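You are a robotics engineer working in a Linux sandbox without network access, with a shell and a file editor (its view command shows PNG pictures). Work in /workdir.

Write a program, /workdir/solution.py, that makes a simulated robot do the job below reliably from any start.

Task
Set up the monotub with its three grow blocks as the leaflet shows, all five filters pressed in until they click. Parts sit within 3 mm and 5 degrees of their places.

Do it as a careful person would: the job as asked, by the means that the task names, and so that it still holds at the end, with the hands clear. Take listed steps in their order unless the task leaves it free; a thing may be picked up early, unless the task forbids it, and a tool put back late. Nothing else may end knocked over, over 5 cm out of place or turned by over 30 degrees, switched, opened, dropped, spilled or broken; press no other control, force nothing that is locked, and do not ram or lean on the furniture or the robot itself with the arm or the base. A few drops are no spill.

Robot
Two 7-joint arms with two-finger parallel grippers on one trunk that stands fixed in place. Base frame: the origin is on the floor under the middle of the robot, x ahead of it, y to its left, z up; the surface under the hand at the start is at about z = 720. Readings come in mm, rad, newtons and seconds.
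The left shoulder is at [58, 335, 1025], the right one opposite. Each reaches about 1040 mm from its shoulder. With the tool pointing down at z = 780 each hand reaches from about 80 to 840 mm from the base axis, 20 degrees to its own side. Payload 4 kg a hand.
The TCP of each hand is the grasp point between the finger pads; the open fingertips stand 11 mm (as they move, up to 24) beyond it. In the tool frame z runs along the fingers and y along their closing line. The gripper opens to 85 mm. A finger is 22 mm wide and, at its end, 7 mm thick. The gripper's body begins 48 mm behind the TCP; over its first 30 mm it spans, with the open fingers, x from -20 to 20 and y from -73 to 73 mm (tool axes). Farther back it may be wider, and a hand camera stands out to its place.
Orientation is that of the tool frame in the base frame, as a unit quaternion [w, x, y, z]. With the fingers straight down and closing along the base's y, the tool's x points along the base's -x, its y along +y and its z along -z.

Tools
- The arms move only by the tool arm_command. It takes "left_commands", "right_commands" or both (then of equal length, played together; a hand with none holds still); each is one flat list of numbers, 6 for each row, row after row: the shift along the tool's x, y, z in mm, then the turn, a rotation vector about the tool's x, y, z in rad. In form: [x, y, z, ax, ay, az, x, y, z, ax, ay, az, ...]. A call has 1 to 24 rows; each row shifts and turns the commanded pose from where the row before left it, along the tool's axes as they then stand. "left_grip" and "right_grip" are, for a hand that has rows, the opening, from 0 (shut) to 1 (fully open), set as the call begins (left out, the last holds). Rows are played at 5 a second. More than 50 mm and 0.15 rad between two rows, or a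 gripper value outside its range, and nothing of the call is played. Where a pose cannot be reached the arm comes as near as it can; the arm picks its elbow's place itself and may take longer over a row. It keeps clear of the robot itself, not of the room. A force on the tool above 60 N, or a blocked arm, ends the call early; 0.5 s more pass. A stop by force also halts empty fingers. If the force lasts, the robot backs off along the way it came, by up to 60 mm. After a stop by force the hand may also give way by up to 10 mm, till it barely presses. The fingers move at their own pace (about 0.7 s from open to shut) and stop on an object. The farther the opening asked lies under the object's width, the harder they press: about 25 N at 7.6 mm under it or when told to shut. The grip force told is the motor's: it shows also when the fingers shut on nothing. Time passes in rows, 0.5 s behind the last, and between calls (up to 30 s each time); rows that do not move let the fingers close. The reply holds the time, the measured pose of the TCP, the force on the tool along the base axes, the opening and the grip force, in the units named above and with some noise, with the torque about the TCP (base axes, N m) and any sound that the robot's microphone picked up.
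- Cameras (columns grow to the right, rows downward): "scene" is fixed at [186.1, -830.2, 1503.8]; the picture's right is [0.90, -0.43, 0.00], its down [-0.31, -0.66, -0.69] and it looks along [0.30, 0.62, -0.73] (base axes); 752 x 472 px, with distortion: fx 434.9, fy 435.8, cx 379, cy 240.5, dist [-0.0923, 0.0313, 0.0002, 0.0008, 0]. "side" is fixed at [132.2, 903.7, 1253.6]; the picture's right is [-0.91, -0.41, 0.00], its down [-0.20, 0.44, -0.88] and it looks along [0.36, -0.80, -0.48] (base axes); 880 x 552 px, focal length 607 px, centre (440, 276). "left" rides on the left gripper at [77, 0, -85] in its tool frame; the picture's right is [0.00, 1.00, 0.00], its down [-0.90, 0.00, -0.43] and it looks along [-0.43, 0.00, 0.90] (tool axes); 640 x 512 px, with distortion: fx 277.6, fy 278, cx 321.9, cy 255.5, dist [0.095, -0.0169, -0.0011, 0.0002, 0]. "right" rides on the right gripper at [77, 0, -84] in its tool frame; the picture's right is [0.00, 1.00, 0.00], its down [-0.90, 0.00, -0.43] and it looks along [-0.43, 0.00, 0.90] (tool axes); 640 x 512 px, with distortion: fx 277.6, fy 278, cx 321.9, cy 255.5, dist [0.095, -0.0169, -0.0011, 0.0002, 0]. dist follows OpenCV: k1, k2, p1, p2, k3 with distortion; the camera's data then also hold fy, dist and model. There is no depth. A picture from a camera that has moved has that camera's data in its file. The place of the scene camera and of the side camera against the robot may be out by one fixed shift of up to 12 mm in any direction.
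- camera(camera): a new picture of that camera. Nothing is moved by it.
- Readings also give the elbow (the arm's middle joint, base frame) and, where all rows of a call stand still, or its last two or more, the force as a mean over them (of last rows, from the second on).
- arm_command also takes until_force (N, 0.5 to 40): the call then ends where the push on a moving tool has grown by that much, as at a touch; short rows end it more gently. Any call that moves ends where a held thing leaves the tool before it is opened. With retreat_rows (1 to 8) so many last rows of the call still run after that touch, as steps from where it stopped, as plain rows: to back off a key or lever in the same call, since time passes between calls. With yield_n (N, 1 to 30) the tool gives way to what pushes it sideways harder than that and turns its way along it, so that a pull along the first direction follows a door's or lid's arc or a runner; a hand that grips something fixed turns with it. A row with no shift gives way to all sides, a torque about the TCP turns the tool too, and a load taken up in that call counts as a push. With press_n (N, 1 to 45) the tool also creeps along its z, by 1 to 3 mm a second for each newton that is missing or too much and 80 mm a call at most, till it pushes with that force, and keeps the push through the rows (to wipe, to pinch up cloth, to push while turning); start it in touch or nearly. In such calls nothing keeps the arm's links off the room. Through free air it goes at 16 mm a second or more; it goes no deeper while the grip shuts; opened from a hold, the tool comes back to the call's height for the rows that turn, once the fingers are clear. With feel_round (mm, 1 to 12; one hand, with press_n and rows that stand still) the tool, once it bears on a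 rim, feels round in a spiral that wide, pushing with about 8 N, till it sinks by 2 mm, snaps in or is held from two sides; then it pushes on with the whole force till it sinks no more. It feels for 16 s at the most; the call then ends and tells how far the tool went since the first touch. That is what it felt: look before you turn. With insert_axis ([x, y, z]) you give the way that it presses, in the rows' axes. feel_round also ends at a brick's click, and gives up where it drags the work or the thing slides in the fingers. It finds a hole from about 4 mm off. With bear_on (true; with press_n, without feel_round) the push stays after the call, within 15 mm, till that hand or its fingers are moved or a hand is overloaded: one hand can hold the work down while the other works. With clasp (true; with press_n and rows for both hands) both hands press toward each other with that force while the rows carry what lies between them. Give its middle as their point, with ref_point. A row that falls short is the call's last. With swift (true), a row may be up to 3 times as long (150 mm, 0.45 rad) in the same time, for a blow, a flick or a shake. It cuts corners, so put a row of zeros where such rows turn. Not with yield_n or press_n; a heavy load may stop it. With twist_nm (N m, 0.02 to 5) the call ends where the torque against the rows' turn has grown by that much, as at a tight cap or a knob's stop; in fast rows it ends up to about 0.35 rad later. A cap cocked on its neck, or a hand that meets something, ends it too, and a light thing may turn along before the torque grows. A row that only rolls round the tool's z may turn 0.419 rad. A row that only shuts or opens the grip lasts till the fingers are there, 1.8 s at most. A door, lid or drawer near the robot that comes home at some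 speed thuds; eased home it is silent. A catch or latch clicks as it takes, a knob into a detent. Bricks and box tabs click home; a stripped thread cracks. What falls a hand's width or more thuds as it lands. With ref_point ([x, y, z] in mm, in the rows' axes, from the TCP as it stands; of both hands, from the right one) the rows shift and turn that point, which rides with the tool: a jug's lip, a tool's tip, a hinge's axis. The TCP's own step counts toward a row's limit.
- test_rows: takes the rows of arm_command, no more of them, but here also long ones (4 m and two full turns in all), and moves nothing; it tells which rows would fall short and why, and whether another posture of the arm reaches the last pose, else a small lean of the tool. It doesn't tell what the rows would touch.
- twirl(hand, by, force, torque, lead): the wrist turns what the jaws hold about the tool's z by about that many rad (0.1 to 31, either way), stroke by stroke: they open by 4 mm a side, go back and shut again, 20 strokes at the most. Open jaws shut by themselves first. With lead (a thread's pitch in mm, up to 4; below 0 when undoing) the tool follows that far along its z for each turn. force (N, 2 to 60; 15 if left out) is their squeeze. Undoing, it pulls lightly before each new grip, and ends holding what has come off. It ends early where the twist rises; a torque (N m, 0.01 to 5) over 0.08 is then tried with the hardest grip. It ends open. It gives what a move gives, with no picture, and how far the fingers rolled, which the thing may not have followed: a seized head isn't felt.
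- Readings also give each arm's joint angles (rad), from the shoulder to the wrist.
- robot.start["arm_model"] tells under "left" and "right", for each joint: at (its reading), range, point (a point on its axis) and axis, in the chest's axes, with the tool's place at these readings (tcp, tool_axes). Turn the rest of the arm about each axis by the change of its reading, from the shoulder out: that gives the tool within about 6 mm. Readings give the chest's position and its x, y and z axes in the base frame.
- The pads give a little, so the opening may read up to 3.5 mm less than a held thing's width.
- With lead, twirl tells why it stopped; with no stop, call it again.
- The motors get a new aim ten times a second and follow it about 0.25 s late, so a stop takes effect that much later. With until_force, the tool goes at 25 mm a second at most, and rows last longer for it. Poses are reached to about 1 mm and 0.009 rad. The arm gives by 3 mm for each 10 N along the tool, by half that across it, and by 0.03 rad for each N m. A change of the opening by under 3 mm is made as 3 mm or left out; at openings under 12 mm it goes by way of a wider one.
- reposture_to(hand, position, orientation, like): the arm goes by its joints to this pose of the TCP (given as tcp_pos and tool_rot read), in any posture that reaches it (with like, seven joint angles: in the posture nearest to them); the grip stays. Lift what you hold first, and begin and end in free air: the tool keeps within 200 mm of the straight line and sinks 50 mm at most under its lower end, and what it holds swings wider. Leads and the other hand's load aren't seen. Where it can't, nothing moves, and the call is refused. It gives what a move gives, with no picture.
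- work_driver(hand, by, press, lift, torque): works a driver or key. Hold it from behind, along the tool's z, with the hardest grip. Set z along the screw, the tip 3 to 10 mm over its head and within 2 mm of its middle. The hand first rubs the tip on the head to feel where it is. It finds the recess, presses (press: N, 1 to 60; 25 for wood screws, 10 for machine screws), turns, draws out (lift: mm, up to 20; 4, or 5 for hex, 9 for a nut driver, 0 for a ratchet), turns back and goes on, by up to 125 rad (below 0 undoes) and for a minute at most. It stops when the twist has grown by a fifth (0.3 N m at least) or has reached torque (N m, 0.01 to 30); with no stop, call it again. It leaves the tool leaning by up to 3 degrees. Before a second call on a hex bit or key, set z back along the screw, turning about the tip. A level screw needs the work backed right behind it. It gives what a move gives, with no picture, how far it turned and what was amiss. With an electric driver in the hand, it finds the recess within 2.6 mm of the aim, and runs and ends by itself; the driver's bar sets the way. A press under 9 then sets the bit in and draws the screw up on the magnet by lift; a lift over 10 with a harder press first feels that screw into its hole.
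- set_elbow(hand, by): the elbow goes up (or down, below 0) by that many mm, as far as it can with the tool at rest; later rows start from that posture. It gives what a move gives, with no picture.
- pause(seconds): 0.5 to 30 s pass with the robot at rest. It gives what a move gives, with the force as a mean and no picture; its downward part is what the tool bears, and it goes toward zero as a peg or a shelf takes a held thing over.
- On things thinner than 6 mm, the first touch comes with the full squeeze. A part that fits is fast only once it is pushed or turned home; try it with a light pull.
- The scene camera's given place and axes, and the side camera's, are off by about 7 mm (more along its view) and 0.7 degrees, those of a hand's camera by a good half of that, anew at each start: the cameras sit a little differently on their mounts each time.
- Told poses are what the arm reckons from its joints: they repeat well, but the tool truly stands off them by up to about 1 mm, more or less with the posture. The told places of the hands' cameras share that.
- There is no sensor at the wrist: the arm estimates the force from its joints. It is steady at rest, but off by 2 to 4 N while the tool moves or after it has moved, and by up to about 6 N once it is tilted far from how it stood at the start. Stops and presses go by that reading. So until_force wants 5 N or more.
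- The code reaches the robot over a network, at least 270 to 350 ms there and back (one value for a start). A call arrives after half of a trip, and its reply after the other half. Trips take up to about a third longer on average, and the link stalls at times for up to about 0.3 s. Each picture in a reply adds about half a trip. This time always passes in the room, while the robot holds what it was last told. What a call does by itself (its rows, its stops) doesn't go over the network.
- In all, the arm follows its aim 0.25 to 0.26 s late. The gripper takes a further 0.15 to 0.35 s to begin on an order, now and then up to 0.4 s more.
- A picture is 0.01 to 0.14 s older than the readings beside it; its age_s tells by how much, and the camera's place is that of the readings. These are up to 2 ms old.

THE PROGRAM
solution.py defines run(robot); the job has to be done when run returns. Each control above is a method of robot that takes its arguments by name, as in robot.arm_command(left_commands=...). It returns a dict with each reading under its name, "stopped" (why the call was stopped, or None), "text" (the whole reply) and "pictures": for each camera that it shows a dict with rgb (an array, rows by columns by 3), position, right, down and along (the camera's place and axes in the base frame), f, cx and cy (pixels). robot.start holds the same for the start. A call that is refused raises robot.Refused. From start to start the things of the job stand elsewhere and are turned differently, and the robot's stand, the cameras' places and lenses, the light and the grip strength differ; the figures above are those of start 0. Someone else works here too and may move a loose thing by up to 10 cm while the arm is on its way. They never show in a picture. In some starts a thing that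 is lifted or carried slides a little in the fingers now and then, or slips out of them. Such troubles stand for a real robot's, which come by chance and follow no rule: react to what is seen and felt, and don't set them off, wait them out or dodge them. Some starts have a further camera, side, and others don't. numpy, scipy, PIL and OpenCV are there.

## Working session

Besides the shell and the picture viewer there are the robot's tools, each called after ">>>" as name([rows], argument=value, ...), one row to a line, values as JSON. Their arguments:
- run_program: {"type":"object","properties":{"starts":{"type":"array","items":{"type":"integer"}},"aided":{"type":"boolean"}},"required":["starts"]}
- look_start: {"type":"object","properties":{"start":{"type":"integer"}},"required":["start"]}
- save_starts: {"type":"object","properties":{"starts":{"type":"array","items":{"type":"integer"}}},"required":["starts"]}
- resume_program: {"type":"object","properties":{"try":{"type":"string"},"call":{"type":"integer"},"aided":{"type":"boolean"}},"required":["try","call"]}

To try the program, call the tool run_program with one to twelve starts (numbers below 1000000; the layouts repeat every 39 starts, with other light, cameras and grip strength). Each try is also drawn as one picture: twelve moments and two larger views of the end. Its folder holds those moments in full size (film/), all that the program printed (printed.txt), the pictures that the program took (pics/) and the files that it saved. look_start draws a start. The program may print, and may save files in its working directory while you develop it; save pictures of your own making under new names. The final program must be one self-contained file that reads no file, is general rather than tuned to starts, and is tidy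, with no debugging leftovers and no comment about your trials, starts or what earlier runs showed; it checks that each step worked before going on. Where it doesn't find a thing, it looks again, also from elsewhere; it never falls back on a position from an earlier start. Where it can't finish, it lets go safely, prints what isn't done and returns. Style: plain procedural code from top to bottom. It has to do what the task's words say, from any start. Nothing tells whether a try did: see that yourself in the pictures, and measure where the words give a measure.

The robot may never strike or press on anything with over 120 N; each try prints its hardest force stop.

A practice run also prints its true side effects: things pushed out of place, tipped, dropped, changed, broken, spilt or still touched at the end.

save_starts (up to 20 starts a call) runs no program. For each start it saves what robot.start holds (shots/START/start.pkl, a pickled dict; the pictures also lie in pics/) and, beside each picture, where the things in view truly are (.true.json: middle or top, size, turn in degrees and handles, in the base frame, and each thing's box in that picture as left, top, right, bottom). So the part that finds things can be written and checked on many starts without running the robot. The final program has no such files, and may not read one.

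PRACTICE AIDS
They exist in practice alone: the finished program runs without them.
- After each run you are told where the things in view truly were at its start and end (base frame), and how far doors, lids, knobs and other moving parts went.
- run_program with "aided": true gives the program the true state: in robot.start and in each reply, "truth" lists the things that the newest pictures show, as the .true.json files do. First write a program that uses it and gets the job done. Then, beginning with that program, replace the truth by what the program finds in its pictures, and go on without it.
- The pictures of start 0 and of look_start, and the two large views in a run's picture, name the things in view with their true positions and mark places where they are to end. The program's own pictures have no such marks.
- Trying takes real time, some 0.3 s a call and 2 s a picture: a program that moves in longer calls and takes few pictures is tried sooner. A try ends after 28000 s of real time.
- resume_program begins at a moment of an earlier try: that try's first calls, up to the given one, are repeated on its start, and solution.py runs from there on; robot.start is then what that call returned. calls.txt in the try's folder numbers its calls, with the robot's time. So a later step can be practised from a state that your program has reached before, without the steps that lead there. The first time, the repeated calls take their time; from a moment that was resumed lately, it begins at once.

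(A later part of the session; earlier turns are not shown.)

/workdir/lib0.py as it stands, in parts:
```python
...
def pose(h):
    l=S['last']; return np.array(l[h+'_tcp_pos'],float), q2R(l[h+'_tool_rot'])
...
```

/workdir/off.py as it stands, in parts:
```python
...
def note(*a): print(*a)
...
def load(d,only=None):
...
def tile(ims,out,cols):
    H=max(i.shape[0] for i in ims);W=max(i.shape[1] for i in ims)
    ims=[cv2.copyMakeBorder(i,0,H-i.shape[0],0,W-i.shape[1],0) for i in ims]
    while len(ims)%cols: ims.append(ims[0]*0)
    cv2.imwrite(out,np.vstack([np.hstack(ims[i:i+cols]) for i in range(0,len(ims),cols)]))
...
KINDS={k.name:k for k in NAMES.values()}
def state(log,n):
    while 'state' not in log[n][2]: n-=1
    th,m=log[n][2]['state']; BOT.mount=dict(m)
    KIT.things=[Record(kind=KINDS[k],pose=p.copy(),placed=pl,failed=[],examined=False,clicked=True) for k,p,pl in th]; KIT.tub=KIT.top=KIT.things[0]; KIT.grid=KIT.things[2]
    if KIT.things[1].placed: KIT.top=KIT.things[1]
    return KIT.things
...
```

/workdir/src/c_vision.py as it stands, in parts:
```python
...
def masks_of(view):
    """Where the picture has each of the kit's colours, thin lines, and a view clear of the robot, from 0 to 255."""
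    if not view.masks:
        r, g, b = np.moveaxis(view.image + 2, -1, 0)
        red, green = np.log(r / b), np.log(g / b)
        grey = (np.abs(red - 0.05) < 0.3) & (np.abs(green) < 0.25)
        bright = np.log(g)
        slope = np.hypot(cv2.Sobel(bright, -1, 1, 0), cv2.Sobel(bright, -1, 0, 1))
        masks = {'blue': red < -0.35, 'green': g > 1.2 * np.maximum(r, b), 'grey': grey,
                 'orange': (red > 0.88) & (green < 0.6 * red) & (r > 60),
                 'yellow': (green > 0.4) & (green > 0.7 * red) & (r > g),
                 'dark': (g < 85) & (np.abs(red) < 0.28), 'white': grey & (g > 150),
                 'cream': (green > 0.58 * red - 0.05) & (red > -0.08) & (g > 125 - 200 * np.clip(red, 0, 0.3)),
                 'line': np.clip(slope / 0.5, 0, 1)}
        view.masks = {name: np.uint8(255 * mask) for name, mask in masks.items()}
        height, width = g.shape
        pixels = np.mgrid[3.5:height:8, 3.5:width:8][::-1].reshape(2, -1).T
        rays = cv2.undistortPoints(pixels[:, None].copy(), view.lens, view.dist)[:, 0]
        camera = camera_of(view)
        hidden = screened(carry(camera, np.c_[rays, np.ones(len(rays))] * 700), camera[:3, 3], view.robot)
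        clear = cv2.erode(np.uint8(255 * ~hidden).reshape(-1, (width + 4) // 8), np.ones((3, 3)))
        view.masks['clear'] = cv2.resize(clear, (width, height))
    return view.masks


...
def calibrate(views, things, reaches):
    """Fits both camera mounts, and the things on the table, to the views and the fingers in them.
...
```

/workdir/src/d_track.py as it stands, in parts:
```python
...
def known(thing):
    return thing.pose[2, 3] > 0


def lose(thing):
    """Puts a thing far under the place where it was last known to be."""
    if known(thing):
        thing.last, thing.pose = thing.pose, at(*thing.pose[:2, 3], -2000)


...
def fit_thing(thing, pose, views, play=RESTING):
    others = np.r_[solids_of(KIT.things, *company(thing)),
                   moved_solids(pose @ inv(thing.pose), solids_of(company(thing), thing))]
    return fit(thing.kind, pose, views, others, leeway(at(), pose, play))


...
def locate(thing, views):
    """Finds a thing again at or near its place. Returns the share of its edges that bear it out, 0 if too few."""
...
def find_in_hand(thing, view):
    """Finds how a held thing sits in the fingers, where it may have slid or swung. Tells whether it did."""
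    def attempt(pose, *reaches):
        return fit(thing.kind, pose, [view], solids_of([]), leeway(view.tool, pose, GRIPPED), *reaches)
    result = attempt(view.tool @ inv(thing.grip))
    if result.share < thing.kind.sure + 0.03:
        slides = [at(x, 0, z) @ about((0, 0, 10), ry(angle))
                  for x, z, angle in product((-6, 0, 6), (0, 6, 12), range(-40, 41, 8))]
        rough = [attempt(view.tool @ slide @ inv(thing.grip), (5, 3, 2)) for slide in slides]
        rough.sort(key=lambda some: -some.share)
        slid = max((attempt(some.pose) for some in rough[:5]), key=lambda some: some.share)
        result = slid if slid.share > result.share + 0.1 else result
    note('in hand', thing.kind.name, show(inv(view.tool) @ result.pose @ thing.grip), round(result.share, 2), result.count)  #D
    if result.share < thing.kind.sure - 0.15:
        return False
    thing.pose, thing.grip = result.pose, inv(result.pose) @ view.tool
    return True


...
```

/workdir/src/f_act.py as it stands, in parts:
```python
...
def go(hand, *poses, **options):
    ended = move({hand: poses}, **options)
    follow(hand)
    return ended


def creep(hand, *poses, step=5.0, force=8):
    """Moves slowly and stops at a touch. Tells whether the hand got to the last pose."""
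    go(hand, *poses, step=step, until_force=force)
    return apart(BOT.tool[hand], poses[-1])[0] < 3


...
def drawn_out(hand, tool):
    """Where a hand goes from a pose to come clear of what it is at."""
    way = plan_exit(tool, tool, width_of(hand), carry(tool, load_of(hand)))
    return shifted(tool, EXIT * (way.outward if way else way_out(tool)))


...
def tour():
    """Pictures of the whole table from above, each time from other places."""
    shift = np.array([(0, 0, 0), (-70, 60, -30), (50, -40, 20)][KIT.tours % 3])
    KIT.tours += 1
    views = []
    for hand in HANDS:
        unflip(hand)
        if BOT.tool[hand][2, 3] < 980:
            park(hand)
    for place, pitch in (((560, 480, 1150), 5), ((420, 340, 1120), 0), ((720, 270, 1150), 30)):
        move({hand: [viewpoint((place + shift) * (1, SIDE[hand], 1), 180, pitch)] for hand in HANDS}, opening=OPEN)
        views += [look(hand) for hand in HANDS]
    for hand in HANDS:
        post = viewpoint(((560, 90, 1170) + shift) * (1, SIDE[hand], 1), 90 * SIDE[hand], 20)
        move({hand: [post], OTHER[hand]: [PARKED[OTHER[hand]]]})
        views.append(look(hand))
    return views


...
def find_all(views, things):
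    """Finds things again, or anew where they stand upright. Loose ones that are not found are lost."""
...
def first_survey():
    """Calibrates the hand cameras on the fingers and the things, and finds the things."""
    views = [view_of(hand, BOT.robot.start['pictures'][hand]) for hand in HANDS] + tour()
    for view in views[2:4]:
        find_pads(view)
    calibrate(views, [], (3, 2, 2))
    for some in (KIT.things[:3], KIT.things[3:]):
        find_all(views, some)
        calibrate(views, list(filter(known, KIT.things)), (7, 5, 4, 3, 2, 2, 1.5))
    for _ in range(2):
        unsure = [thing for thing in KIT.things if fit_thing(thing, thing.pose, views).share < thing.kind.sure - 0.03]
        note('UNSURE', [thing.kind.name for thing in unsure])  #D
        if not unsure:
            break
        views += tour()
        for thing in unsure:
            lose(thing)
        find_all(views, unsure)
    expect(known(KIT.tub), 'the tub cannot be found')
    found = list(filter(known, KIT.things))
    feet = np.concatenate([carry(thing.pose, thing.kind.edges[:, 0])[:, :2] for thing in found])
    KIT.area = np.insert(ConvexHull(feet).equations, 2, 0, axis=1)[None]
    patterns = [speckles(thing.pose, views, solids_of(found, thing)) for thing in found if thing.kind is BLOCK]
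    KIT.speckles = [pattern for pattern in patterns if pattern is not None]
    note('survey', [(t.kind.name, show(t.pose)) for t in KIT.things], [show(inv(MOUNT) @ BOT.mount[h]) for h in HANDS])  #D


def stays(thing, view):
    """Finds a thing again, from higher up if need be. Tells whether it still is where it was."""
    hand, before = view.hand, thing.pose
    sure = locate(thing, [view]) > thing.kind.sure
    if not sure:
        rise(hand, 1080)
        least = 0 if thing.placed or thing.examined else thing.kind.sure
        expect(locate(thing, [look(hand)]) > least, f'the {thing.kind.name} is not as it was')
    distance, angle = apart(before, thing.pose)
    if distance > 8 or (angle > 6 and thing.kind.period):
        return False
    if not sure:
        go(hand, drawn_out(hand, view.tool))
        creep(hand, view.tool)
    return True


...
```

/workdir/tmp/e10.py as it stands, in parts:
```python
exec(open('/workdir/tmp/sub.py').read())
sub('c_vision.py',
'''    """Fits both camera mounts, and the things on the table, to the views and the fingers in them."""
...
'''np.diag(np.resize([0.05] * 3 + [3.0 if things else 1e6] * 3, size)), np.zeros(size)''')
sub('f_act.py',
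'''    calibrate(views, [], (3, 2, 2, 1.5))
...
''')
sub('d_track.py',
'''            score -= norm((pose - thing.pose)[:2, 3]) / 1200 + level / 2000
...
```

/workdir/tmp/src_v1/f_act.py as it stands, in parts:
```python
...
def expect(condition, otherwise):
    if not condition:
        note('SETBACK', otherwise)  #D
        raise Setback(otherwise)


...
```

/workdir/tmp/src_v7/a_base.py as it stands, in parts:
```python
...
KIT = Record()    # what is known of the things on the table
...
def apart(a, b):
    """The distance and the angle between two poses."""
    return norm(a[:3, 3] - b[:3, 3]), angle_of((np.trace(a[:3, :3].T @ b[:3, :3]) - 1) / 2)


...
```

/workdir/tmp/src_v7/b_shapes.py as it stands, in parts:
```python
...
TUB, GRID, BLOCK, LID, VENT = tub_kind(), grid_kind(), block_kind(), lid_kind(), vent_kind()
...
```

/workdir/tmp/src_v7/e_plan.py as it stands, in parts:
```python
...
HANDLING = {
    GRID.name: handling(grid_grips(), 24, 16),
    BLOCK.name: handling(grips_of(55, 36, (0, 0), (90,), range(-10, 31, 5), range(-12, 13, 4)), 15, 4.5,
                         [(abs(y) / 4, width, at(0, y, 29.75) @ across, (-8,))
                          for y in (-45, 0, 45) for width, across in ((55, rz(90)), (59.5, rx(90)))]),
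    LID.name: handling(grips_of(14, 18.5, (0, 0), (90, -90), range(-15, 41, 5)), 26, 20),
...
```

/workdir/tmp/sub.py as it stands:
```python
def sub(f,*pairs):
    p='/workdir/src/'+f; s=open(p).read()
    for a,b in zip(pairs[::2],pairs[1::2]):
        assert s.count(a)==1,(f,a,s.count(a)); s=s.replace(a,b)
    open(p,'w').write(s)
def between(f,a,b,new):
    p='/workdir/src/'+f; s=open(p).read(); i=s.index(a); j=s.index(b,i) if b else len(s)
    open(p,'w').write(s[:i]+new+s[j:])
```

```bash
cd /workdir && python3 - <<'E'
exec(open('/workdir/tmp/sub.py').read())
sub('c_vision.py',''''orange': (red > 0.88) & (green''',''''orange': (red > np.interp(r, (155, 190), (0.88, 0.58))) & (green''')
sub('f_act.py','((420, 340, 1120), 0)','((430, 340, 1120), 12)')
between('f_act.py','''    for some in (KIT.things[:3], KIT.things[3:]):''','''    expect(known(KIT.tub), 'the tub cannot be found')''','''    unsure = [thing for thing in KIT.things if thing.kind.radius > 50]
    for attempt in range(4):
        if attempt > 1:
            views += tour()
        for thing in unsure:
            lose(thing)
        find_all(views, unsure)
        calibrate(views, list(filter(known, KIT.things)), (7, 5, 4, 3, 2, 2, 1.5))
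        unsure = [thing for thing in KIT.things if fit_thing(thing, thing.pose, views).share < thing.kind.sure - 0.03]
        note('UNSURE', attempt, [thing.kind.name for thing in unsure if attempt or known(thing)])  #D
        if not unsure:
            break
''')
E
sed -n '/^def first_survey/,/^def stays/p' src/f_act.py; python3 -c "
import sys; sys.path.insert(0,'/workdir')
from off import *
print([(k.name,round(k.radius),k.sure) for k in KINDS.values()])"; grep -n "def between" -A12 tmp/sub.py
```

```text
def first_survey():
    """Calibrates the hand cameras on the fingers and the things, and finds the things."""
    views = [view_of(hand, BOT.robot.start['pictures'][hand]) for hand in HANDS] + tour()
    for view in views[2:4]:
        find_pads(view)
    calibrate(views, [], (3, 2, 2))
    unsure = [thing for thing in KIT.things if thing.kind.radius > 50]
    for attempt in range(4):
        if attempt > 1:
            views += tour()
        for thing in unsure:
            lose(thing)
        find_all(views, unsure)
        calibrate(views, list(filter(known, KIT.things)), (7, 5, 4, 3, 2, 2, 1.5))
        unsure = [thing for thing in KIT.things if fit_thing(thing, thing.pose, views).share < thing.kind.sure - 0.03]
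        note('UNSURE', attempt, [thing.kind.name for thing in unsure if attempt or known(thing)])  #D
        if not unsure:
            break
    expect(known(KIT.tub), 'the tub cannot be found')
    found = list(filter(known, KIT.things))
    feet = np.concatenate([carry(thing.pose, thing.kind.edges[:, 0])[:, :2] for thing in found])
    KIT.area = np.insert(ConvexHull(feet).equations, 2, 0, axis=1)[None]
    patterns = [speckles(thing.pose, views, solids_of(found, thing)) for thing in found if thing.kind is BLOCK]
    KIT.speckles = [pattern for pattern in patterns if pattern is not None]
    note('survey', [(t.kind.name, show(t.pose)) for t in KIT.things], [show(inv(MOUNT) @ BOT.mount[h]) for h in HANDS])  #D


def stays(thing, view):
[('tub', 168, 0.48), ('drain grid', 163, 0.53), ('grow block', 69, 0.72), ('lid', 179, 0.55), ('vent filter', 23, 0.62), ('mist nozzle', 15, 0.62), ('humidity gauge', 25, 0.62), ('fan', 34, 0.54), ('fan filter', 25, 0.62)]
6:def between(f,a,b,new):
7-    p='/workdir/src/'+f; s=open(p).read(); i=s.index(a); j=s.index(b,i) if b else len(s)
8-    open(p,'w').write(s[:i]+new+s[j:])
```

```bash
cd /workdir && export OPENBLAS_NUM_THREADS=1; python3 tmp/surv.py runs/032_start233 runs/032_start239 runs/029_start217 runs/028_start195 runs/027_start87 runs/032_start230; awk '$1>=44 && $1<=95' runs/032_start234/log.txt | grep -v "tumble\|speckles" | awk '$1<60 || !/locate/' | cut -c1-170; echo; awk '$1>=92 && $1<=125' runs/032_start236/log.txt | grep -v "tumble\|speckles" | awk '$1<110 || !/locate/' | cut -c1-170
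```

```text
032_start233 tours 1 cpu 47 big 0.81 0.84 0.59 blocks 0.96 0.93 0.86 small 0.66 worst 1.7 rot 0.6 0.8
032_start239 tours 1 cpu 47 big 0.87 0.93 0.64 blocks 0.91 0.93 0.80 small 0.77 worst 1.5 rot 0.5 0.4
029_start217 tours 1 cpu 35 big 0.83 0.89 0.75 blocks 0.89 0.88 0.92 small 0.54 worst 1.8 rot 0.3 0.4
028_start195 tours 1 cpu 35 big 0.85 0.89 0.67 blocks 0.81 0.91 0.83 small 0.55 worst 1.0 rot 0.4 0.5
027_start87 tours 1 cpu 41 big 0.81 0.90 0.60 blocks 0.77 0.90 0.91 small 0.73 worst 2.0 rot 0.4 0.1
032_start230 tours 1 cpu 45 big 0.84 0.87 0.73 blocks 0.94 0.94 0.85 small 0.71 worst 1.3 rot 0.1 0.4
44 t116 locate grow block (0.9 -0.4 -0.0 | -0.0 0.0 -0.1) 0.94 66
46 t118 locate grow block (0.0 -0.3 -0.0 | -0.0 0.0 0.0) 0.94 66
48 t122 locate grow block (0.1 -0.0 -0.0 | -0.0 0.0 0.1) 0.71 66
48 t122 search grow block ('(448.6 364.7 720.0 | -0.0 -0.0 88.7)', (0.71), (1.27), 66)
51 t127 locate grow block (-0.8 0.6 0.0 | -0.0 0.0 -0.3) 0.93 66
53 t132 stopped stopped in row 7 (left hand): the force on the tool changed by as much as was asked; the c {'left': ('(449.9 364.8 796.8 | 179.8 0.1 -1.4)', array([-1.5, 
54 t134 stopped stopped in row 1 (left hand): the held thing left the tool; the commanded pose is now the  {'left': ('(450.9 363.5 802.8 | 179.8 -0.3 -1.5)', array([-1.9,
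54 t134 width 43.3
54 t134 SETBACK the fingers missed the grow block
71 t160 sightings [(0.71, array([382., 360., 750.])), (0.62, array([412., 498., 750.])), (0.55, array([574., 476., 750.])), (0.39, array([416., 360., 750.])), (0.37, arra
81 t203 search grow block ('(381.3 359.7 720.0 | -0.0 0.0 89.6)', (0.78), (1.48), 264)
81 t203 EXAMINED grow block (381.3 359.6 720.0 | 0.0 0.0 89.7) 0.77
81 t203 take grow block left [215.  -0.   0.] 16.7 70
88 t221 width 55.2
90 t223 in hand grow block (-0.6 0.1 0.4 | 0.2 -0.3 0.3) 0.88 66
93 t232 trim left 0.0 0.79 403
93 t232 in hand grow block (-0.0 0.0 -0.0 | -0.0 0.0 -0.0) 0.91 66
93 t232 FILLED (-0.2 0.2 -0.0 | 0.0 0.0 0.1)
93 t232 put grow block [180.   0.   0.] 0.1

95 t222 locate tub (-0.2 0.1 -0.0 | -0.0 -0.0 -0.0) 0.86 274
95 t222 trim left -0.39 0.91 274
95 t222 CONTENT drain grid (-0.1 0.3 4.0 | 0.0 -0.0 0.1)
95 t222 CONTENT grow block (-0.2 0.3 12.0 | -0.0 -0.0 -0.1)
95 t222 SITS grow block (-0.2 -0.6 0.4 | -0.5 -0.4 0.2) 0.94 66
95 t222 LEVEL grow block (-0.5 -0.4 0.0 | -0.0 -0.0 0.3) 0.94 66
95 t222 take grow block left [176.   0.  -0.] 25.6 70
97 t228 locate grow block (-0.1 0.2 -0.0 | -0.0 -0.0 -0.1) 0.93 66
99 t231 locate grow block (0.4 0.2 -0.0 | -0.0 -0.0 0.0) 0.91 66
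101 t235 locate grow block (-0.1 -0.1 -0.0 | -0.0 0.0 0.1) 0.87 66
102 t237 width 54.7
104 t240 in hand grow block (-8.7 -0.7 13.6 | -0.9 11.4 -0.1) 0.38 66
104 t240 SETBACK the grow block cannot be made out in the fingers
104 t240 aside (540.0 440.0 720.0 | 0.0 0.0 60.0) [150.  -0.   0.] 18.3
106 t246 in hand grow block (-0.4 -0.0 17.6 | 0.1 2.8 0.4) 0.34 66
107 t249 stopped stopped in row 8 (left hand): the force on the tool changed by as much as was asked; the c {'left': ('(540.6 440.3 795.9 | 180.0 0.1 -29.9)', array([-1.9
123 t275 sightings [(0.73, array([542., 440., 750.])), (0.38, array([572., 422., 750.])), (0.38, array([512., 458., 750.])), (0.34, array([548., 438., 783.])), (0.27, arr
```

```bash
cd /workdir && python3 - <<'E'
import pickle
for d,a,b in (('032_start234',46,60),('032_start236',99,108)):
    log=pickle.load(open(f'/workdir/runs/{d}/log.pkl','rb'))
    for n in range(a,b):
        nm,kw,r=log[n]
        T=[(t['centre'],t['yaw'],t['tilt']) for t in r.get('truth') or [] if t['name']=='grow block' and abs(t['centre'][1]-(364 if a<60 else 456))<70]
        print(n,nm,len(kw.get('left_commands',[]))//6,kw.get('left_grip'),kw.get('until_force'),r.get('left_tcp_pos'),r.get('left_contact_force'),r.get('left_grip_width'),T)
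E
python3 - <<'E'
import sys; sys.path.insert(0,'/workdir')
from off import *
views,log=load('/workdir/runs/032_start236',{101,104,106})
v2,log=load('/workdir/runs/032_start234',{48})
tile([cv2.resize(cv2.imread(v.file),None,fx=.6,fy=.6,interpolation=cv2.INTER_AREA) for v in v2+views],'/workdir/tmp/a.png',4)
E
```

```text
46 camera 0 None None None None None [([448.0, 364.0, 750.0], -91.0, 0)]
47 arm_command 10 None 8 [449.0, 364.6, 776.3] [-0.2, 0.1, 0.0] 70.4 [([448.0, 364.0, 750.0], -91.0, 0)]
48 camera 0 None None None None None [([448.0, 364.0, 750.0], -91.0, 0)]
49 arm_command 5 None None [448.3, 364.2, 821.5] [-0.4, 1.0, -0.9] 70.4 [([448.0, 364.0, 750.0], -91.0, 0)]
50 arm_command 8 None None [449.9, 365.6, 1079.7] [-0.2, 1.0, -1.5] 70.4 [([448.0, 364.0, 750.0], -91.0, 0)]
51 camera 0 None None None None None [([448.0, 364.0, 750.0], -91.0, 0)]
52 arm_command 8 None None [448.6, 363.9, 820.6] [-0.6, 0.3, -0.9] 70.4 [([382.0, 352.0, 750.0], -92.0, 0)]
53 arm_command 10 None 8 [449.9, 364.8, 796.8] [-1.5, 0.8, 2.2] 70.4 [([380.0, 351.0, 750.0], -92.0, 0)]
54 arm_command 3 0.5058823529411764 None [450.9, 363.5, 802.8] [-1.9, 0.0, 1.5] 43.3 [([381.0, 360.0, 750.0], -90.0, 0)]
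55 arm_command 3 0.6976470588235294 None [451.4, 363.4, 801.9] [-1.3, 0.2, -0.4] 59.2 [([381.0, 360.0, 750.0], -90.0, 0)]
56 arm_command 5 None None [451.5, 363.5, 847.5] [-0.3, -0.2, -1.7] 59.2 [([381.0, 360.0, 750.0], -90.0, 0)]
57 arm_command 5 None None [451.1, 363.2, 999.6] [-0.8, -0.3, -1.6] 59.2 [([381.0, 360.0, 750.0], -90.0, 0)]
58 arm_command 10 1.0 None [380.0, 500.7, 1020.3] [-1.0, 0.2, -0.8] 85.3 [([381.0, 360.0, 750.0], -90.0, 0)]
59 arm_command 3 1.0 None [421.1, 539.6, 1028.4] [-1.6, 0.6, -1.1] 85.3 [([381.0, 360.0, 750.0], -90.0, 0)]
99 camera 0 None None None None None []
100 arm_command 11 None 8 [514.0, 688.0, 775.7] [-3.3, 0.1, -0.5] 70.4 []
101 camera 0 None None None None None []
102 arm_command 3 0.5058823529411764 None [514.0, 688.3, 776.2] [-3.2, 0.2, -0.6] 54.7 []
103 arm_command 7 None None [513.8, 688.3, 820.7] [-3.5, -0.3, -0.9] 55.0 []
104 camera 0 None None None None None []
105 arm_command 14 None None [539.7, 440.1, 810.9] [-3.7, -1.9, 0.0] 55.0 [([540.0, 439.0, 765.0], 60.0, 0)]
106 camera 0 None None None None None [([540.0, 440.0, 765.0], 60.0, 0)]
107 arm_command 13 None 8 [540.6, 440.3, 795.9] [-1.9, -0.9, 0.0] 55.0 [([541.0, 440.0, 750.0], 60.0, 0)]
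```

View /workdir/tmp/a.png

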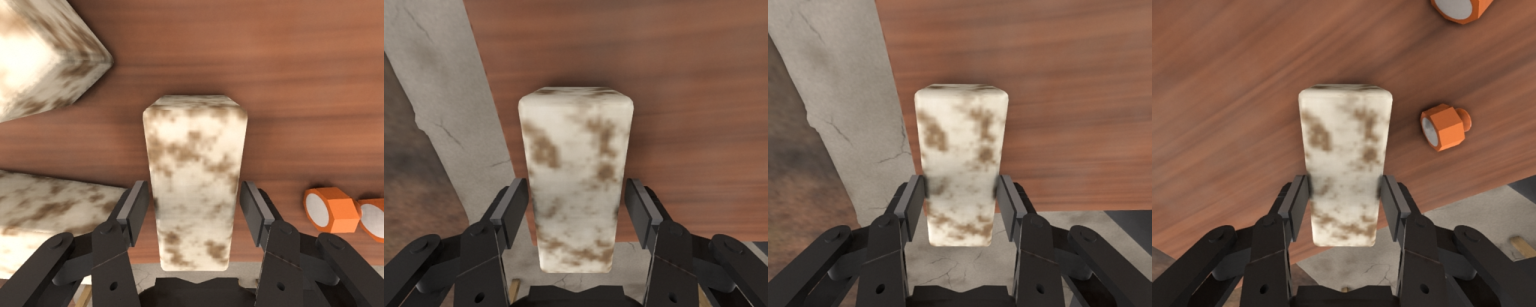

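```bash
cd /workdir && python3 - <<'E'
exec(open('/workdir/tmp/sub.py').read())
sub('d_track.py','(0, 6, 12), range','(0, 6, 12, 18), range')
sub('f_act.py','''    sure = locate(thing, [view]) > thing.kind.sure
''','''    share = locate(thing, [view])
    sure = share > thing.kind.sure - 0.08 * (apart(before, thing.pose)[0] < 1.5)
''')
sub('f_act.py','''    if not sure:
        go(hand, drawn_out(hand, view.tool))
        creep(hand, view.tool)
    return True
''','''    return sure or (go(hand, drawn_out(hand, view.tool)) and creep(hand, view.tool))
''')
E
sed -n '/^def stays/,/^def watch/p' src/f_act.py; python3 - <<'E'
import sys; sys.path.insert(0,'/workdir')
import off
from off import *
views,log=load('/workdir/runs/032_start236',{104,106})
for v in views:
    th=state(log,104); b=min([t for t in th if t.kind is BLOCK],key=lambda t:abs(t.pose[1,3]-688)); b.grip=HANDLING[BLOCK.name].grips[2].tool
    t0=time.process_time(); print(find_in_hand(b,v),time.process_time()-t0)
E
./build.sh
```

```text
def stays(thing, view):
    """Finds a thing again, from higher up if need be. Tells whether it still is where it was."""
    hand, before = view.hand, thing.pose
    share = locate(thing, [view])
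    sure = share > thing.kind.sure - 0.08 * (apart(before, thing.pose)[0] < 1.5)
    if not sure:
        rise(hand, 1080)
        least = 0 if thing.placed or thing.examined else thing.kind.sure
        expect(locate(thing, [look(hand)]) > least, f'the {thing.kind.name} is not as it was')
    distance, angle = apart(before, thing.pose)
    if distance > 8 or (angle > 6 and thing.kind.period):
        return False
    return sure or (go(hand, drawn_out(hand, view.tool)) and creep(hand, view.tool))


def watch(hand):
in hand grow block [ 0.3  0.1 20.7] [ 0.4 -0.3  0.5] 0.84 66
True 0.633798482
in hand grow block [ 0.3  0.1 20.6] [ 0.4 -0.3  0.3] 0.86 66
True 0.6265236059999999
2028 solution.py
```

>>> run_program(starts=[240,241,242,243,244,245,246,247,248,249], aided=true)

```text
start 240: the program ran to its end; ended at 888 s after 442 calls; force stops 0; side effects: none; picture: runs/033_start240/film.png
truly, at the start (base frame, mm): monotub middle [550.0, 50.0, 785.0], turned -90.0 degrees; drain grid middle [789.0, 407.0, 740.0], turned 117.0 degrees; grow block middle [504.0, 639.0, 750.0], turned -158.0 degrees; grow block middle [522.0, 511.0, 750.0], turned -90.0 degrees; grow block middle [514.0, 414.0, 750.0], turned -76.0 degrees; monotub lid middle [731.0, -269.0, 740.0], turned -91.0 degrees; humidity gauge middle [747.0, -20.0, 733.0], turned -6.0 degrees; mist nozzle middle [455.0, -135.0, 742.0], turned 141.0 degrees; air fan middle [524.0, -309.0, 732.0], turned -145.0 degrees; vent filter middle [485.0, 329.0, 738.0], turned -3.0 degrees; vent filter middle [556.0, 313.0, 738.0], turned -47.0 degrees; vent filter middle [517.0, -232.0, 738.0], turned -17.0 degrees; vent filter middle [527.0, -167.0, 738.0], turned -14.0 degrees;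 fan filter middle [437.0, -259.0, 729.0], turned 67.0 degrees
truly, at the end (base frame, mm): monotub middle [551.0, 51.0, 785.0], turned -90.0 degrees; drain grid middle [552.0, 50.0, 744.0], turned 90.0 degrees; grow block middle [551.0, -32.0, 762.0], turned 90.0 degrees; grow block middle [552.0, 132.0, 762.0], turned -90.0 degrees; grow block middle [552.0, 49.0, 762.0], turned -90.0 degrees; monotub lid middle [550.0, 50.0, 860.0], turned -90.0 degrees; humidity gauge middle [592.0, 138.0, 859.0], turned -55.0 degrees; mist nozzle middle [500.0, 137.0, 867.0], turned 142.0 degrees; vent filter middle [506.0, 209.0, 812.0], turned 179.0 degrees; vent filter middle [596.0, 209.0, 812.0], turned 177.0 degrees; vent filter middle [506.0, -107.0, 812.0], turned 0.0 degrees; vent filter middle [596.0, -107.0, 812.0], turned 0.0 degrees; fan filter middle [551.0, -36.0, 881.0], turned 144.0 degrees
The monotub is set up.
cpu 115.9 calls 442

start 241: the program ran to its end; ended at 1571 s after 711 calls; force stops 0; side effects: none; picture: runs/033_start241/film.png
truly, at the start (base frame, mm): monotub middle [488.0, -102.0, 785.0], turned 116.0 degrees; drain grid middle [639.0, 295.0, 740.0], turned 133.0 degrees; grow block middle [372.0, 427.0, 750.0], turned -91.0 degrees; grow block middle [359.0, 316.0, 750.0], turned -96.0 degrees; grow block middle [366.0, 222.0, 750.0], turned -90.0 degrees; monotub lid middle [578.0, -446.0, 740.0], turned -89.0 degrees; humidity gauge middle [442.0, -717.0, 733.0], turned -45.0 degrees; mist nozzle middle [314.0, -307.0, 742.0], turned -86.0 degrees; air fan middle [405.0, -493.0, 732.0], turned 75.0 degrees; vent filter middle [326.0, 132.0, 738.0], turned -43.0 degrees; vent filter middle [419.0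, 123.0, 738.0], turned -21.0 degrees; vent filter middle [354.0, -375.0, 738.0], turned -31.0 degrees; vent filter middle [411.0, -318.0, 738.0], turned -58.0 degrees; fan filter middle [302.0, -448.0, 729.0], turned -60.0 degrees; leaflet middle [835.0, -383.0, 853.0], turned -92.0 degrees
truly, at the end (base frame, mm): monotub middle [545.0, -77.0, 785.0], turned 122.0 degrees; drain grid middle [546.0, -77.0, 744.0], turned 122.0 degrees; grow block middle [590.0, -147.0, 762.0], turned -58.0 degrees; grow block middle [500.0, -7.0, 762.0], turned -57.0 degrees; grow block middle [547.0, -78.0, 762.0], turned -57.0 degrees; monotub lid middle [546.0, -76.0, 860.0], turned -58.0 degrees; humidity gauge middle [534.0, 21.0, 859.0], turned 10.0 degrees; mist nozzle middle [456.0, -28.0, 867.0], turned 35.0 degrees; air fan middle [591.0, -148.0, 866.0], turned 122.0 degrees; vent filter middle [422.0, 32.0, 812.0], turned 33.0 degrees; vent filter middle [498.0, 81.0, 812.0], turned 33.0 degrees; vent filter middle [592.0, -234.0, 812.0], turned 33.0 degrees; vent filter middle [668.0, -186.0, 812.0], turned 34.0 degrees; fan filter middle [591.0, -148.0, 881.0], turned -119.0 degrees
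Looking again, as the grow block slipped out of the fingers.
Looking again, as the grow block slipped out of the fingers.
Looking again, as the grow block slipped out of the fingers.
Looking again, as the grow block slipped out of the fingers.
Looking again, as the grow block slipped out of the fingers.
Looking again, as the fan slipped out of the fingers.
The monotub is set up.
cpu 276.5 calls 711

start 242: the program ran to its end; ended at 908 s after 449 calls; force stops 0; side effects: none; picture: runs/033_start242/film.png
truly, at the start (base frame, mm): monotub middle [594.0, 55.0, 785.0], turned -138.0 degrees; drain grid middle [716.0, 473.0, 740.0], turned -128.0 degrees; grow block middle [444.0, 627.0, 750.0], turned 48.0 degrees; grow block middle [430.0, 488.0, 750.0], turned -106.0 degrees; grow block middle [368.0, 379.0, 750.0], turned -86.0 degrees; monotub lid middle [661.0, -298.0, 740.0], turned -88.0 degrees; humidity gauge middle [374.0, -324.0, 733.0], turned -131.0 degrees; mist nozzle middle [463.0, -573.0, 742.0], turned -159.0 degrees; air fan middle [362.0, -490.0, 732.0], turned -166.0 degrees; vent filter middle [386.0, 282.0, 738.0], turned -44.0 degrees; vent filter middle [486.0, 271.0, 738.0], turned -14.0 degrees; vent filter middle [386.0, -219.0, 738.0], turned -3.0 degrees; vent filter middle [492.0, -175.0, 738.0], turned -54.0 degrees; fan filter middle [362.0, -114.0, 729.0], turned -30.0 degrees; leaflet middle [890.0, -222.0, 853.0], turned -92.0 degrees
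truly, at the end (base frame, mm): monotub middle [596.0, 60.0, 785.0], turned -138.0 degrees; drain grid middle [596.0, 60.0, 744.0], turned -138.0 degrees; grow block middle [535.0, 4.0, 762.0], turned 42.0 degrees; grow block middle [657.0, 116.0, 762.0], turned -138.0 degrees; grow block middle [596.0, 60.0, 762.0], turned -137.0 degrees; monotub lid middle [596.0, 60.0, 860.0], turned -138.0 degrees; humidity gauge middle [690.0, 88.0, 859.0], turned 174.0 degrees; mist nozzle middle [628.0, 157.0, 867.0], turned -29.0 degrees; air fan middle [534.0, 2.0, 866.0], turned -48.0 degrees; vent filter middle [682.0, 200.0, 812.0], turned -47.0 degrees; vent filter middle [743.0, 134.0, 812.0], turned -47.0 degrees; vent filter middle [449.0, -13.0, 812.0], turned 131.0 degrees; vent filter middle [510.0, -79.0, 812.0], turned 121.0 degrees; fan filter middle [534.0, 2.0, 881.0], turned 60.0 degrees
The monotub is set up.
cpu 101.9 calls 449

start 243: the program ran to its end; ended at 978 s after 485 calls; force stops 0; side effects: none; picture: runs/033_start243/film.png
truly, at the start (base frame, mm): monotub middle [500.0, -100.0, 785.0], turned -90.0 degrees; drain grid middle [732.0, 231.0, 740.0], turned 171.0 degrees; grow block middle [557.0, 497.0, 750.0], turned -102.0 degrees; grow block middle [472.0, 376.0, 750.0], turned -99.0 degrees; grow block middle [451.0, 247.0, 750.0], turned -101.0 degrees; monotub lid middle [682.0, -449.0, 740.0], turned -89.0 degrees; humidity gauge middle [448.0, -423.0, 733.0], turned -157.0 degrees; mist nozzle middle [521.0, -299.0, 742.0], turned 148.0 degrees; air fan middle [527.0, -458.0, 732.0], turned -95.0 degrees; vent filter middle [519.0, 92.0, 738.0], turned -38.0 degrees; vent filter middle [435.0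, 78.0, 738.0], turned -25.0 degrees; vent filter middle [410.0, -327.0, 738.0], turned -29.0 degrees; vent filter middle [521.0, -377.0, 738.0], turned -26.0 degrees; fan filter middle [517.0, -620.0, 729.0], turned -92.0 degrees
truly, at the end (base frame, mm): monotub middle [501.0, -97.0, 785.0], turned -90.0 degrees; drain grid middle [500.0, -99.0, 744.0], turned 90.0 degrees; grow block middle [501.0, -180.0, 762.0], turned -90.0 degrees; grow block middle [500.0, -15.0, 762.0], turned -90.0 degrees; grow block middle [501.0, -99.0, 762.0], turned -90.0 degrees; monotub lid middle [502.0, -97.0, 860.0], turned -90.0 degrees; humidity gauge middle [544.0, -10.0, 859.0], turned -130.0 degrees; mist nozzle middle [452.0, -8.0, 867.0], turned -31.0 degrees; air fan middle [501.0, -182.0, 866.0], turned 90.0 degrees; vent filter middle [546.0, 61.0, 812.0], turned 179.0 degrees; vent filter middle [456.0, 61.0, 812.0], turned 35.0 degrees; vent filter middle [456.0, -255.0, 812.0], turned 180.0 degrees; vent filter middle [546.0, -255.0, 812.0], turned 180.0 degrees; fan filter middle [501.0, -182.0, 881.0], turned 102.0 degrees
Looking again, as the mist nozzle slipped out of the fingers.
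The monotub is set up.
cpu 109.1 calls 485

start 244: the program ran to its end; ended at 905 s after 426 calls; force stops 0; side effects: none; picture: runs/033_start244/film.png
truly, at the start (base frame, mm): monotub middle [450.0, 50.0, 785.0], turned -90.0 degrees; drain grid middle [765.0, 197.0, 740.0], turned -118.0 degrees; grow block middle [396.0, 599.0, 750.0], turned -101.0 degrees; grow block middle [495.0, 464.0, 750.0], turned -92.0 degrees; grow block middle [432.0, 374.0, 750.0], turned -86.0 degrees; monotub lid middle [631.0, -288.0, 740.0], turned -88.0 degrees; humidity gauge middle [423.0, -144.0, 733.0], turned -88.0 degrees; mist nozzle middle [588.0, -526.0, 742.0], turned 13.0 degrees; air fan middle [374.0, -314.0, 732.0], turned -6.0 degrees; vent filter middle [365.0, 293.0, 738.0], turned -11.0 degrees; vent filter middle [531.0, 271.0, 738.0], turned -7.0 degrees; vent filter middle [380.0, -215.0, 738.0], turned -45.0 degrees; vent filter middle [485.0, -193.0, 738.0], turned -22.0 degrees; fan filter middle [450.0, -271.0, 729.0], turned -86.0 degrees
truly, at the end (base frame, mm): monotub middle [450.0, 50.0, 785.0], turned -90.0 degrees; drain grid middle [450.0, 51.0, 744.0], turned -90.0 degrees; grow block middle [449.0, 133.0, 762.0], turned -90.0 degrees; grow block middle [450.0, -33.0, 762.0], turned -90.0 degrees; grow block middle [450.0, 50.0, 762.0], turned -90.0 degrees; monotub lid middle [450.0, 51.0, 860.0], turned -90.0 degrees; humidity gauge middle [492.0, 138.0, 859.0], turned -118.0 degrees; mist nozzle middle [401.0, 139.0, 867.0], turned 0.0 degrees; air fan middle [450.0, -34.0, 866.0], turned 90.0 degrees; vent filter middle [494.0, 209.0, 812.0], turned 176.0 degrees; vent filter middle [496.0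, -107.0, 812.0], turned 180.0 degrees; vent filter middle [406.0, -108.0, 812.0], turned 179.0 degrees; fan filter middle [450.0, -34.0, 881.0], turned -56.0 degrees
The monotub is set up.
cpu 136.0 calls 426

start 245: the program ran to its end; ended at 983 s after 474 calls; force stops 0; side effects: none; picture: runs/033_start245/film.png
truly, at the start (base frame, mm): monotub middle [577.0, -108.0, 785.0], turned 103.0 degrees; drain grid middle [662.0, 368.0, 740.0], turned 120.0 degrees; grow block middle [359.0, 491.0, 750.0], turned -158.0 degrees; grow block middle [417.0, 313.0, 750.0], turned 90.0 degrees; grow block middle [397.0, 219.0, 750.0], turned -92.0 degrees; monotub lid middle [635.0, -489.0, 740.0], turned -92.0 degrees; humidity gauge middle [338.0, -447.0, 733.0], turned 79.0 degrees; mist nozzle middle [350.0, -281.0, 742.0], turned 17.0 degrees; air fan middle [399.0, -649.0, 732.0], turned -48.0 degrees; vent filter middle [420.0, 108.0, 738.0], turned -42.0 degrees; vent filter middle [585.0, 143.0, 738.0], turned -53.0 degrees; vent filter middle [354.0, -337.0, 738.0], turned -37.0 degrees; vent filter middle [438.0, -332.0, 738.0], turned -27.0 degrees; fan filter middle [461.0, -439.0, 729.0], turned 162.0 degrees
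truly, at the end (base frame, mm): monotub middle [579.0, -108.0, 785.0], turned 103.0 degrees; drain grid middle [579.0, -107.0, 744.0], turned 103.0 degrees; grow block middle [559.0, -27.0, 762.0], turned 102.0 degrees; grow block middle [597.0, -188.0, 762.0], turned 104.0 degrees; grow block middle [579.0, -108.0, 762.0], turned -77.0 degrees; monotub lid middle [578.0, -108.0, 860.0], turned -77.0 degrees; humidity gauge middle [599.0, -12.0, 859.0], turned 150.0 degrees; mist nozzle middle [509.0, -34.0, 867.0], turned 148.0 degrees; air fan middle [598.0, -191.0, 866.0], turned 103.0 degrees; vent filter middle [499.0, 36.0, 812.0], turned 14.0 degrees; vent filter middle [587.0, 56.0, 812.0], turned 14.0 degrees; vent filter middle [571.0, -272.0, 812.0], turned 14.0 degrees; vent filter middle [658.0, -251.0, 812.0], turned -167.0 degrees; fan filter middle [598.0, -191.0, 881.0], turned -65.0 degrees
Looking again, as the vent filter is not where it was put.
The monotub is set up.
cpu 125.9 calls 474

start 246: the program ran to its end; ended at 864 s after 431 calls; force stops 0; side effects: none; picture: runs/033_start246/film.png
truly, at the start (base frame, mm): monotub middle [490.0, -13.0, 785.0], turned 87.0 degrees; drain grid middle [801.0, 252.0, 740.0], turned -98.0 degrees; grow block middle [413.0, 541.0, 750.0], turned -168.0 degrees; grow block middle [458.0, 417.0, 750.0], turned -96.0 degrees; grow block middle [502.0, 318.0, 750.0], turned -84.0 degrees; monotub lid middle [689.0, -446.0, 740.0], turned -89.0 degrees; humidity gauge middle [664.0, -181.0, 733.0], turned -1.0 degrees; mist nozzle middle [477.0, -198.0, 742.0], turned 99.0 degrees; air fan middle [479.0, -532.0, 732.0], turned 57.0 degrees; vent filter middle [553.0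, 185.0, 738.0], turned -37.0 degrees; vent filter middle [430.0, 201.0, 738.0], turned 6.0 degrees; vent filter middle [414.0, -224.0, 738.0], turned 7.0 degrees; vent filter middle [569.0, -254.0, 738.0], turned -54.0 degrees; fan filter middle [438.0, -339.0, 729.0], turned 79.0 degrees
truly, at the end (base frame, mm): monotub middle [491.0, -12.0, 785.0], turned 88.0 degrees; drain grid middle [490.0, -13.0, 744.0], turned -92.0 degrees; grow block middle [487.0, -95.0, 762.0], turned 87.0 degrees; grow block middle [494.0, 70.0, 762.0], turned -92.0 degrees; grow block middle [490.0, -13.0, 762.0], turned -92.0 degrees; monotub lid middle [489.0, -12.0, 860.0], turned -92.0 degrees; humidity gauge middle [534.0, 74.0, 859.0], turned -47.0 degrees; mist nozzle middle [443.0, 78.0, 867.0], turned 145.0 degrees; air fan middle [486.0, -97.0, 866.0], turned 88.0 degrees; vent filter middle [542.0, 144.0, 812.0], turned 177.0 degrees; vent filter middle [452.0, 148.0, 812.0], turned 175.0 degrees; vent filter middle [439.0, -168.0, 812.0], turned -2.0 degrees; fan filter middle [486.0, -97.0, 881.0], turned 93.0 degrees
The monotub is set up.
cpu 117.7 calls 431

start 247: the program ran to its end; ended at 1790 s after 797 calls; force stops 0; side effects: none; picture: runs/033_start247/film.png
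truly, at the start (base frame, mm): monotub middle [588.0, 6.0, 785.0], turned 39.0 degrees; drain grid middle [755.0, 333.0, 740.0], turned -12.0 degrees; grow block middle [462.0, 526.0, 750.0], turned -20.0 degrees; grow block middle [445.0, 381.0, 750.0], turned -99.0 degrees; grow block middle [461.0, 280.0, 750.0], turned -85.0 degrees; monotub lid middle [690.0, -390.0, 740.0], turned -91.0 degrees; humidity gauge middle [416.0, -385.0, 733.0], turned -37.0 degrees; mist nozzle middle [450.0, -575.0, 742.0], turned -169.0 degrees; air fan middle [491.0, -212.0, 732.0], turned -24.0 degrees; vent filter middle [473.0, 210.0, 738.0], turned -28.0 degrees; vent filter middle [527.0, 204.0, 738.0], turned -28.0 degrees; vent filter middle [410.0, -225.0, 738.0], turned -42.0 degrees; vent filter middle [498.0, -320.0, 738.0], turned -7.0 degrees; fan filter middle [517.0, -429.0, 729.0], turned -105.0 degrees
truly, at the end (base frame, mm): monotub middle [590.0, 9.0, 785.0], turned 40.0 degrees; drain grid middle [589.0, 10.0, 744.0], turned -140.0 degrees; grow block middle [526.0, -43.0, 762.0], turned -140.0 degrees; grow block middle [589.0, 10.0, 762.0], turned -139.0 degrees; monotub lid middle [589.0, 9.0, 860.0], turned -140.0 degrees; humidity gauge middle [683.0, 34.0, 859.0], turned -57.0 degrees; mist nozzle middle [624.0, 104.0, 867.0], turned -59.0 degrees; air fan middle [524.0, -46.0, 866.0], turned 130.0 degrees; vent filter middle [440.0, -58.0, 812.0], turned 131.0 degrees; vent filter middle [681.0, 146.0, 812.0], turned -46.0 degrees; vent filter middle [739.0, 77.0, 812.0], turned -50.0 degrees; vent filter middle [498.0, -127.0, 812.0], turned -50.0 degrees; fan filter middle [496.0, -215.0, 745.0], turned -105.0 degrees
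Looking again, as the grow block slipped out of the fingers.
Looking again, as the fan filter slipped out of the fingers.
Looking again, as no fan filter is found that can be brought to its place.
Looking again, as no fan filter is found that can be brought to its place.
Looking again, as no fan filter is found that can be brought to its place.
Looking again, as no fan filter is found that can be brought to its place.
Looking again, as the fan filter is not as it was.
Looking again, as no fan filter is found that can be brought to its place.
Looking again, as the fan filter is not as it was.
Looking again, as the fan filter is not as it was.
Looking again, as no fan filter is found that can be brought to its place.
Looking again, as the fan filter is not as it was.
Looking again, as the fan filter is not as it was.
Stopping, as the fan filter could not be put in its place.
Not in place: fan filter.
cpu 334.1 calls 797

start 248: the program ran to its end; ended at 1209 s after 559 calls; force stops 0; side effects: none; picture: runs/033_start248/film.png
truly, at the start (base frame, mm): monotub middle [530.0, 33.0, 785.0], turned 34.0 degrees; drain grid middle [776.0, 402.0, 740.0], turned 163.0 degrees; grow block middle [460.0, 599.0, 750.0], turned 69.0 degrees; grow block middle [500.0, 438.0, 750.0], turned -76.0 degrees; grow block middle [469.0, 329.0, 750.0], turned -96.0 degrees; monotub lid middle [707.0, -352.0, 740.0], turned -91.0 degrees; humidity gauge middle [460.0, -191.0, 733.0], turned -163.0 degrees; mist nozzle middle [509.0, -624.0, 742.0], turned 44.0 degrees; air fan middle [464.0, -502.0, 732.0], turned 162.0 degrees; vent filter middle [450.0, 248.0, 738.0], turned -15.0 degrees; vent filter middle [575.0, 250.0, 738.0], turned -20.0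 degrees; vent filter middle [520.0, -300.0, 738.0], turned -34.0 degrees; vent filter middle [533.0, -197.0, 738.0], turned -50.0 degrees; fan filter middle [433.0, -325.0, 729.0], turned -121.0 degrees
truly, at the end (base frame, mm): monotub middle [532.0, 38.0, 785.0], turned 35.0 degrees; drain grid middle [532.0, 37.0, 744.0], turned 34.0 degrees; grow block middle [464.0, -10.0, 762.0], turned 34.0 degrees; grow block middle [600.0, 84.0, 762.0], turned -145.0 degrees; grow block middle [532.0, 37.0, 762.0], turned -146.0 degrees; monotub lid middle [533.0, 38.0, 860.0], turned 35.0 degrees; humidity gauge middle [437.0, 22.0, 859.0], turned -142.0 degrees; mist nozzle middle [489.0, -54.0, 867.0], turned 66.0 degrees; air fan middle [603.0, 86.0, 866.0], turned -145.0 degrees; vent filter middle [636.0, 165.0, 812.0], turned 124.0 degrees; vent filter middle [687.0, 91.0, 812.0], turned -54.0 degrees; vent filter middle [376.0, -15.0, 812.0], turned 81.0 degrees; vent filter middle [428.0, -89.0, 812.0], turned 124.0 degrees; fan filter middle [603.0, 86.0, 881.0], turned -116.0 degrees
Looking again, as the grow block slipped out of the fingers.
Looking again, as the grow block slipped out of the fingers.
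Looking again, as the fan slipped out of the fingers.
The monotub is set up.
cpu 164.8 calls 559

start 249: the program ran to its end; ended at 902 s after 440 calls; force stops 0; side effects: none; picture: runs/033_start249/film.png
truly, at the start (base frame, mm): monotub middle [454.0, -75.0, 785.0], turned -102.0 degrees; drain grid middle [682.0, 282.0, 740.0], turned -115.0 degrees; grow block middle [400.0, 496.0, 750.0], turned 118.0 degrees; grow block middle [439.0, 305.0, 750.0], turned -9.0 degrees; grow block middle [343.0, 215.0, 750.0], turned -180.0 degrees; monotub lid middle [644.0, -426.0, 740.0], turned -90.0 degrees; humidity gauge middle [347.0, -592.0, 733.0], turned 171.0 degrees; mist nozzle middle [406.0, -490.0, 742.0], turned 135.0 degrees; air fan middle [450.0, -390.0, 732.0], turned -83.0 degrees; vent filter middle [480.0, 125.0, 738.0], turned -48.0 degrees; vent filter middle [442.0, 196.0, 738.0], turned -1.0 degrees; vent filter middle [383.0, -288.0, 738.0], turned -46.0 degrees; vent filter middle [476.0, -302.0, 738.0], turned -46.0 degrees; fan filter middle [347.0, -379.0, 729.0], turned 148.0 degrees
truly, at the end (base frame, mm): monotub middle [455.0, -74.0, 785.0], turned -102.0 degrees; drain grid middle [455.0, -75.0, 744.0], turned -102.0 degrees; grow block middle [438.0, -154.0, 762.0], turned 78.0 degrees; grow block middle [473.0, 7.0, 762.0], turned -102.0 degrees; grow block middle [455.0, -75.0, 762.0], turned -102.0 degrees; monotub lid middle [454.0, -75.0, 860.0], turned -102.0 degrees; humidity gauge middle [513.0, 2.0, 859.0], turned -126.0 degrees; mist nozzle middle [423.0, 21.0, 867.0], turned -180.0 degrees; air fan middle [436.0, -157.0, 866.0], turned 78.0 degrees; vent filter middle [531.0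, 71.0, 812.0], turned 161.0 degrees; vent filter middle [443.0, 90.0, 812.0], turned 167.0 degrees; vent filter middle [379.0, -219.0, 812.0], turned 167.0 degrees; vent filter middle [467.0, -238.0, 812.0], turned 168.0 degrees; fan filter middle [436.0, -157.0, 881.0], turned -150.0 degrees
The monotub is set up.
cpu 125.6 calls 440
```

```bash
cd /workdir && python3 tmp/judge.py 'runs/033*'; grep -h "UNSURE" runs/033*/log.txt | cut -d' ' -f3- | sort | uniq -c | cut -c1-80
```

```text
033_start240 takes 13 rises 0 stops 0 | G1.4 B0.5 B1.8 B2.2 V0.0 V0.0 V0.0 V0.0 L1.4 N1.0 H0.0 F1.4 C1.4
033_start241 takes 20 rises 10 stops 0 | G1.0 B1.3 B1.3 B2.2 V1.6 V1.4 V1.7 V1.6 L1.4 N1.0 H1.0 F0.1 C0.1
      ['82:SETBACK the grow block slipped out of the fingers', '119:SETBACK the grow block slipped out of the fingers', '153:SETBACK the grow block slipped out of the fingers', '190:SETBACK the grow block slipped out of the fingers', '208:UNFLIP left [-2.7 -0.44 -1.74 1.74 -0.45 1.35 1.04', '258:SETBACK the grow block slipped out of the fingers', '619:SETBACK the fan slipped out of the fingers']
033_start242 takes 14 rises 3 stops 0 | G0.0 B0.9 B0.9 B0.0 V1.6 V1.8 V0.9 V1.3 L0.0 N1.0 H0.6 F1.6 C1.6
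033_start243 takes 14 rises 16 stops 0 | G2.2 B0.5 B1.1 B2.0 V0.0 V0.0 V0.0 V0.0 L1.0 N1.0 H1.0 F1.0 C1.0
      ['0:UNFLIP right [ 2.14 -0.74 1.35 1.68 0.72 1.63 2.33', '355:SETBACK the mist nozzle slipped out of the fingers']
033_start244 takes 13 rises 1 stops 0 | G1.0 B1.1 B0.5 B0.0 V1.0 V1.4 V1.4 V1.0 L1.0 N1.0 H1.0 F0.0 C0.0
033_start245 takes 13 rises 2 stops 0 | G1.0 B1.6 B0.7 B0.0 V0.6 V0.3 V0.3 V0.9 L1.0 N0.7 H0.8 F0.9 C0.9
      ['323:SETBACK the vent filter is not where it was put']
033_start246 takes 13 rises 1 stops 0 | G1.4 B1.2 B0.5 B1.4 V0.6 V0.7 V1.5 V1.5 L2.0 N0.9 H0.5 F0.1 C0.1
033_start247 takes 19 rises 24 stops 0 | G1.4 B1.3 B1.0 B1.4 V0.1 V1.5 V1.3 V0.1 L1.0 N0.3 H0.7 F0.4 C171.6/z-136!!
      ['73:SETBACK the grow block slipped out of the fingers', '442:SETBACK the fan filter slipped out of the fingers', '482:SETBACK no fan filter is found that can be brought', '511:SETBACK no fan filter is found that can be brought', '550:SETBACK no fan filter is found that can be brought', '590:SETBACK no fan filter is found that can be brought', '616:SETBACK the fan filter is not as it was', '651:SETBACK no fan filter is found that can be brought', '677:SETBACK the fan filter is not as it was', '703:SETBACK the fan filter is not as it was', '739:SETBACK no fan filter is found that can be brought', '765:SETBACK the fan filter is not as it was', '791:SETBACK the fan filter is not as it was']
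033_start248 takes 17 rises 6 stops 0 | G1.0 B0.8 B1.4 B1.0 V0.6 V0.8 V1.1 V0.6 L1.0 N0.8 H0.2 F0.8 C0.8
      ['77:SETBACK the grow block slipped out of the fingers', '138:SETBACK the grow block slipped out of the fingers', '459:SETBACK the fan slipped out of the fingers']
033_start249 takes 14 rises 3 stops 0 | G1.0 B0.7 B0.9 B1.0 V0.9 V0.8 V0.9 V0.8 L1.4 N0.6 H0.5 F1.2 C1.2
     10 UNSURE 0 []
     10 UNSURE 1 []
```

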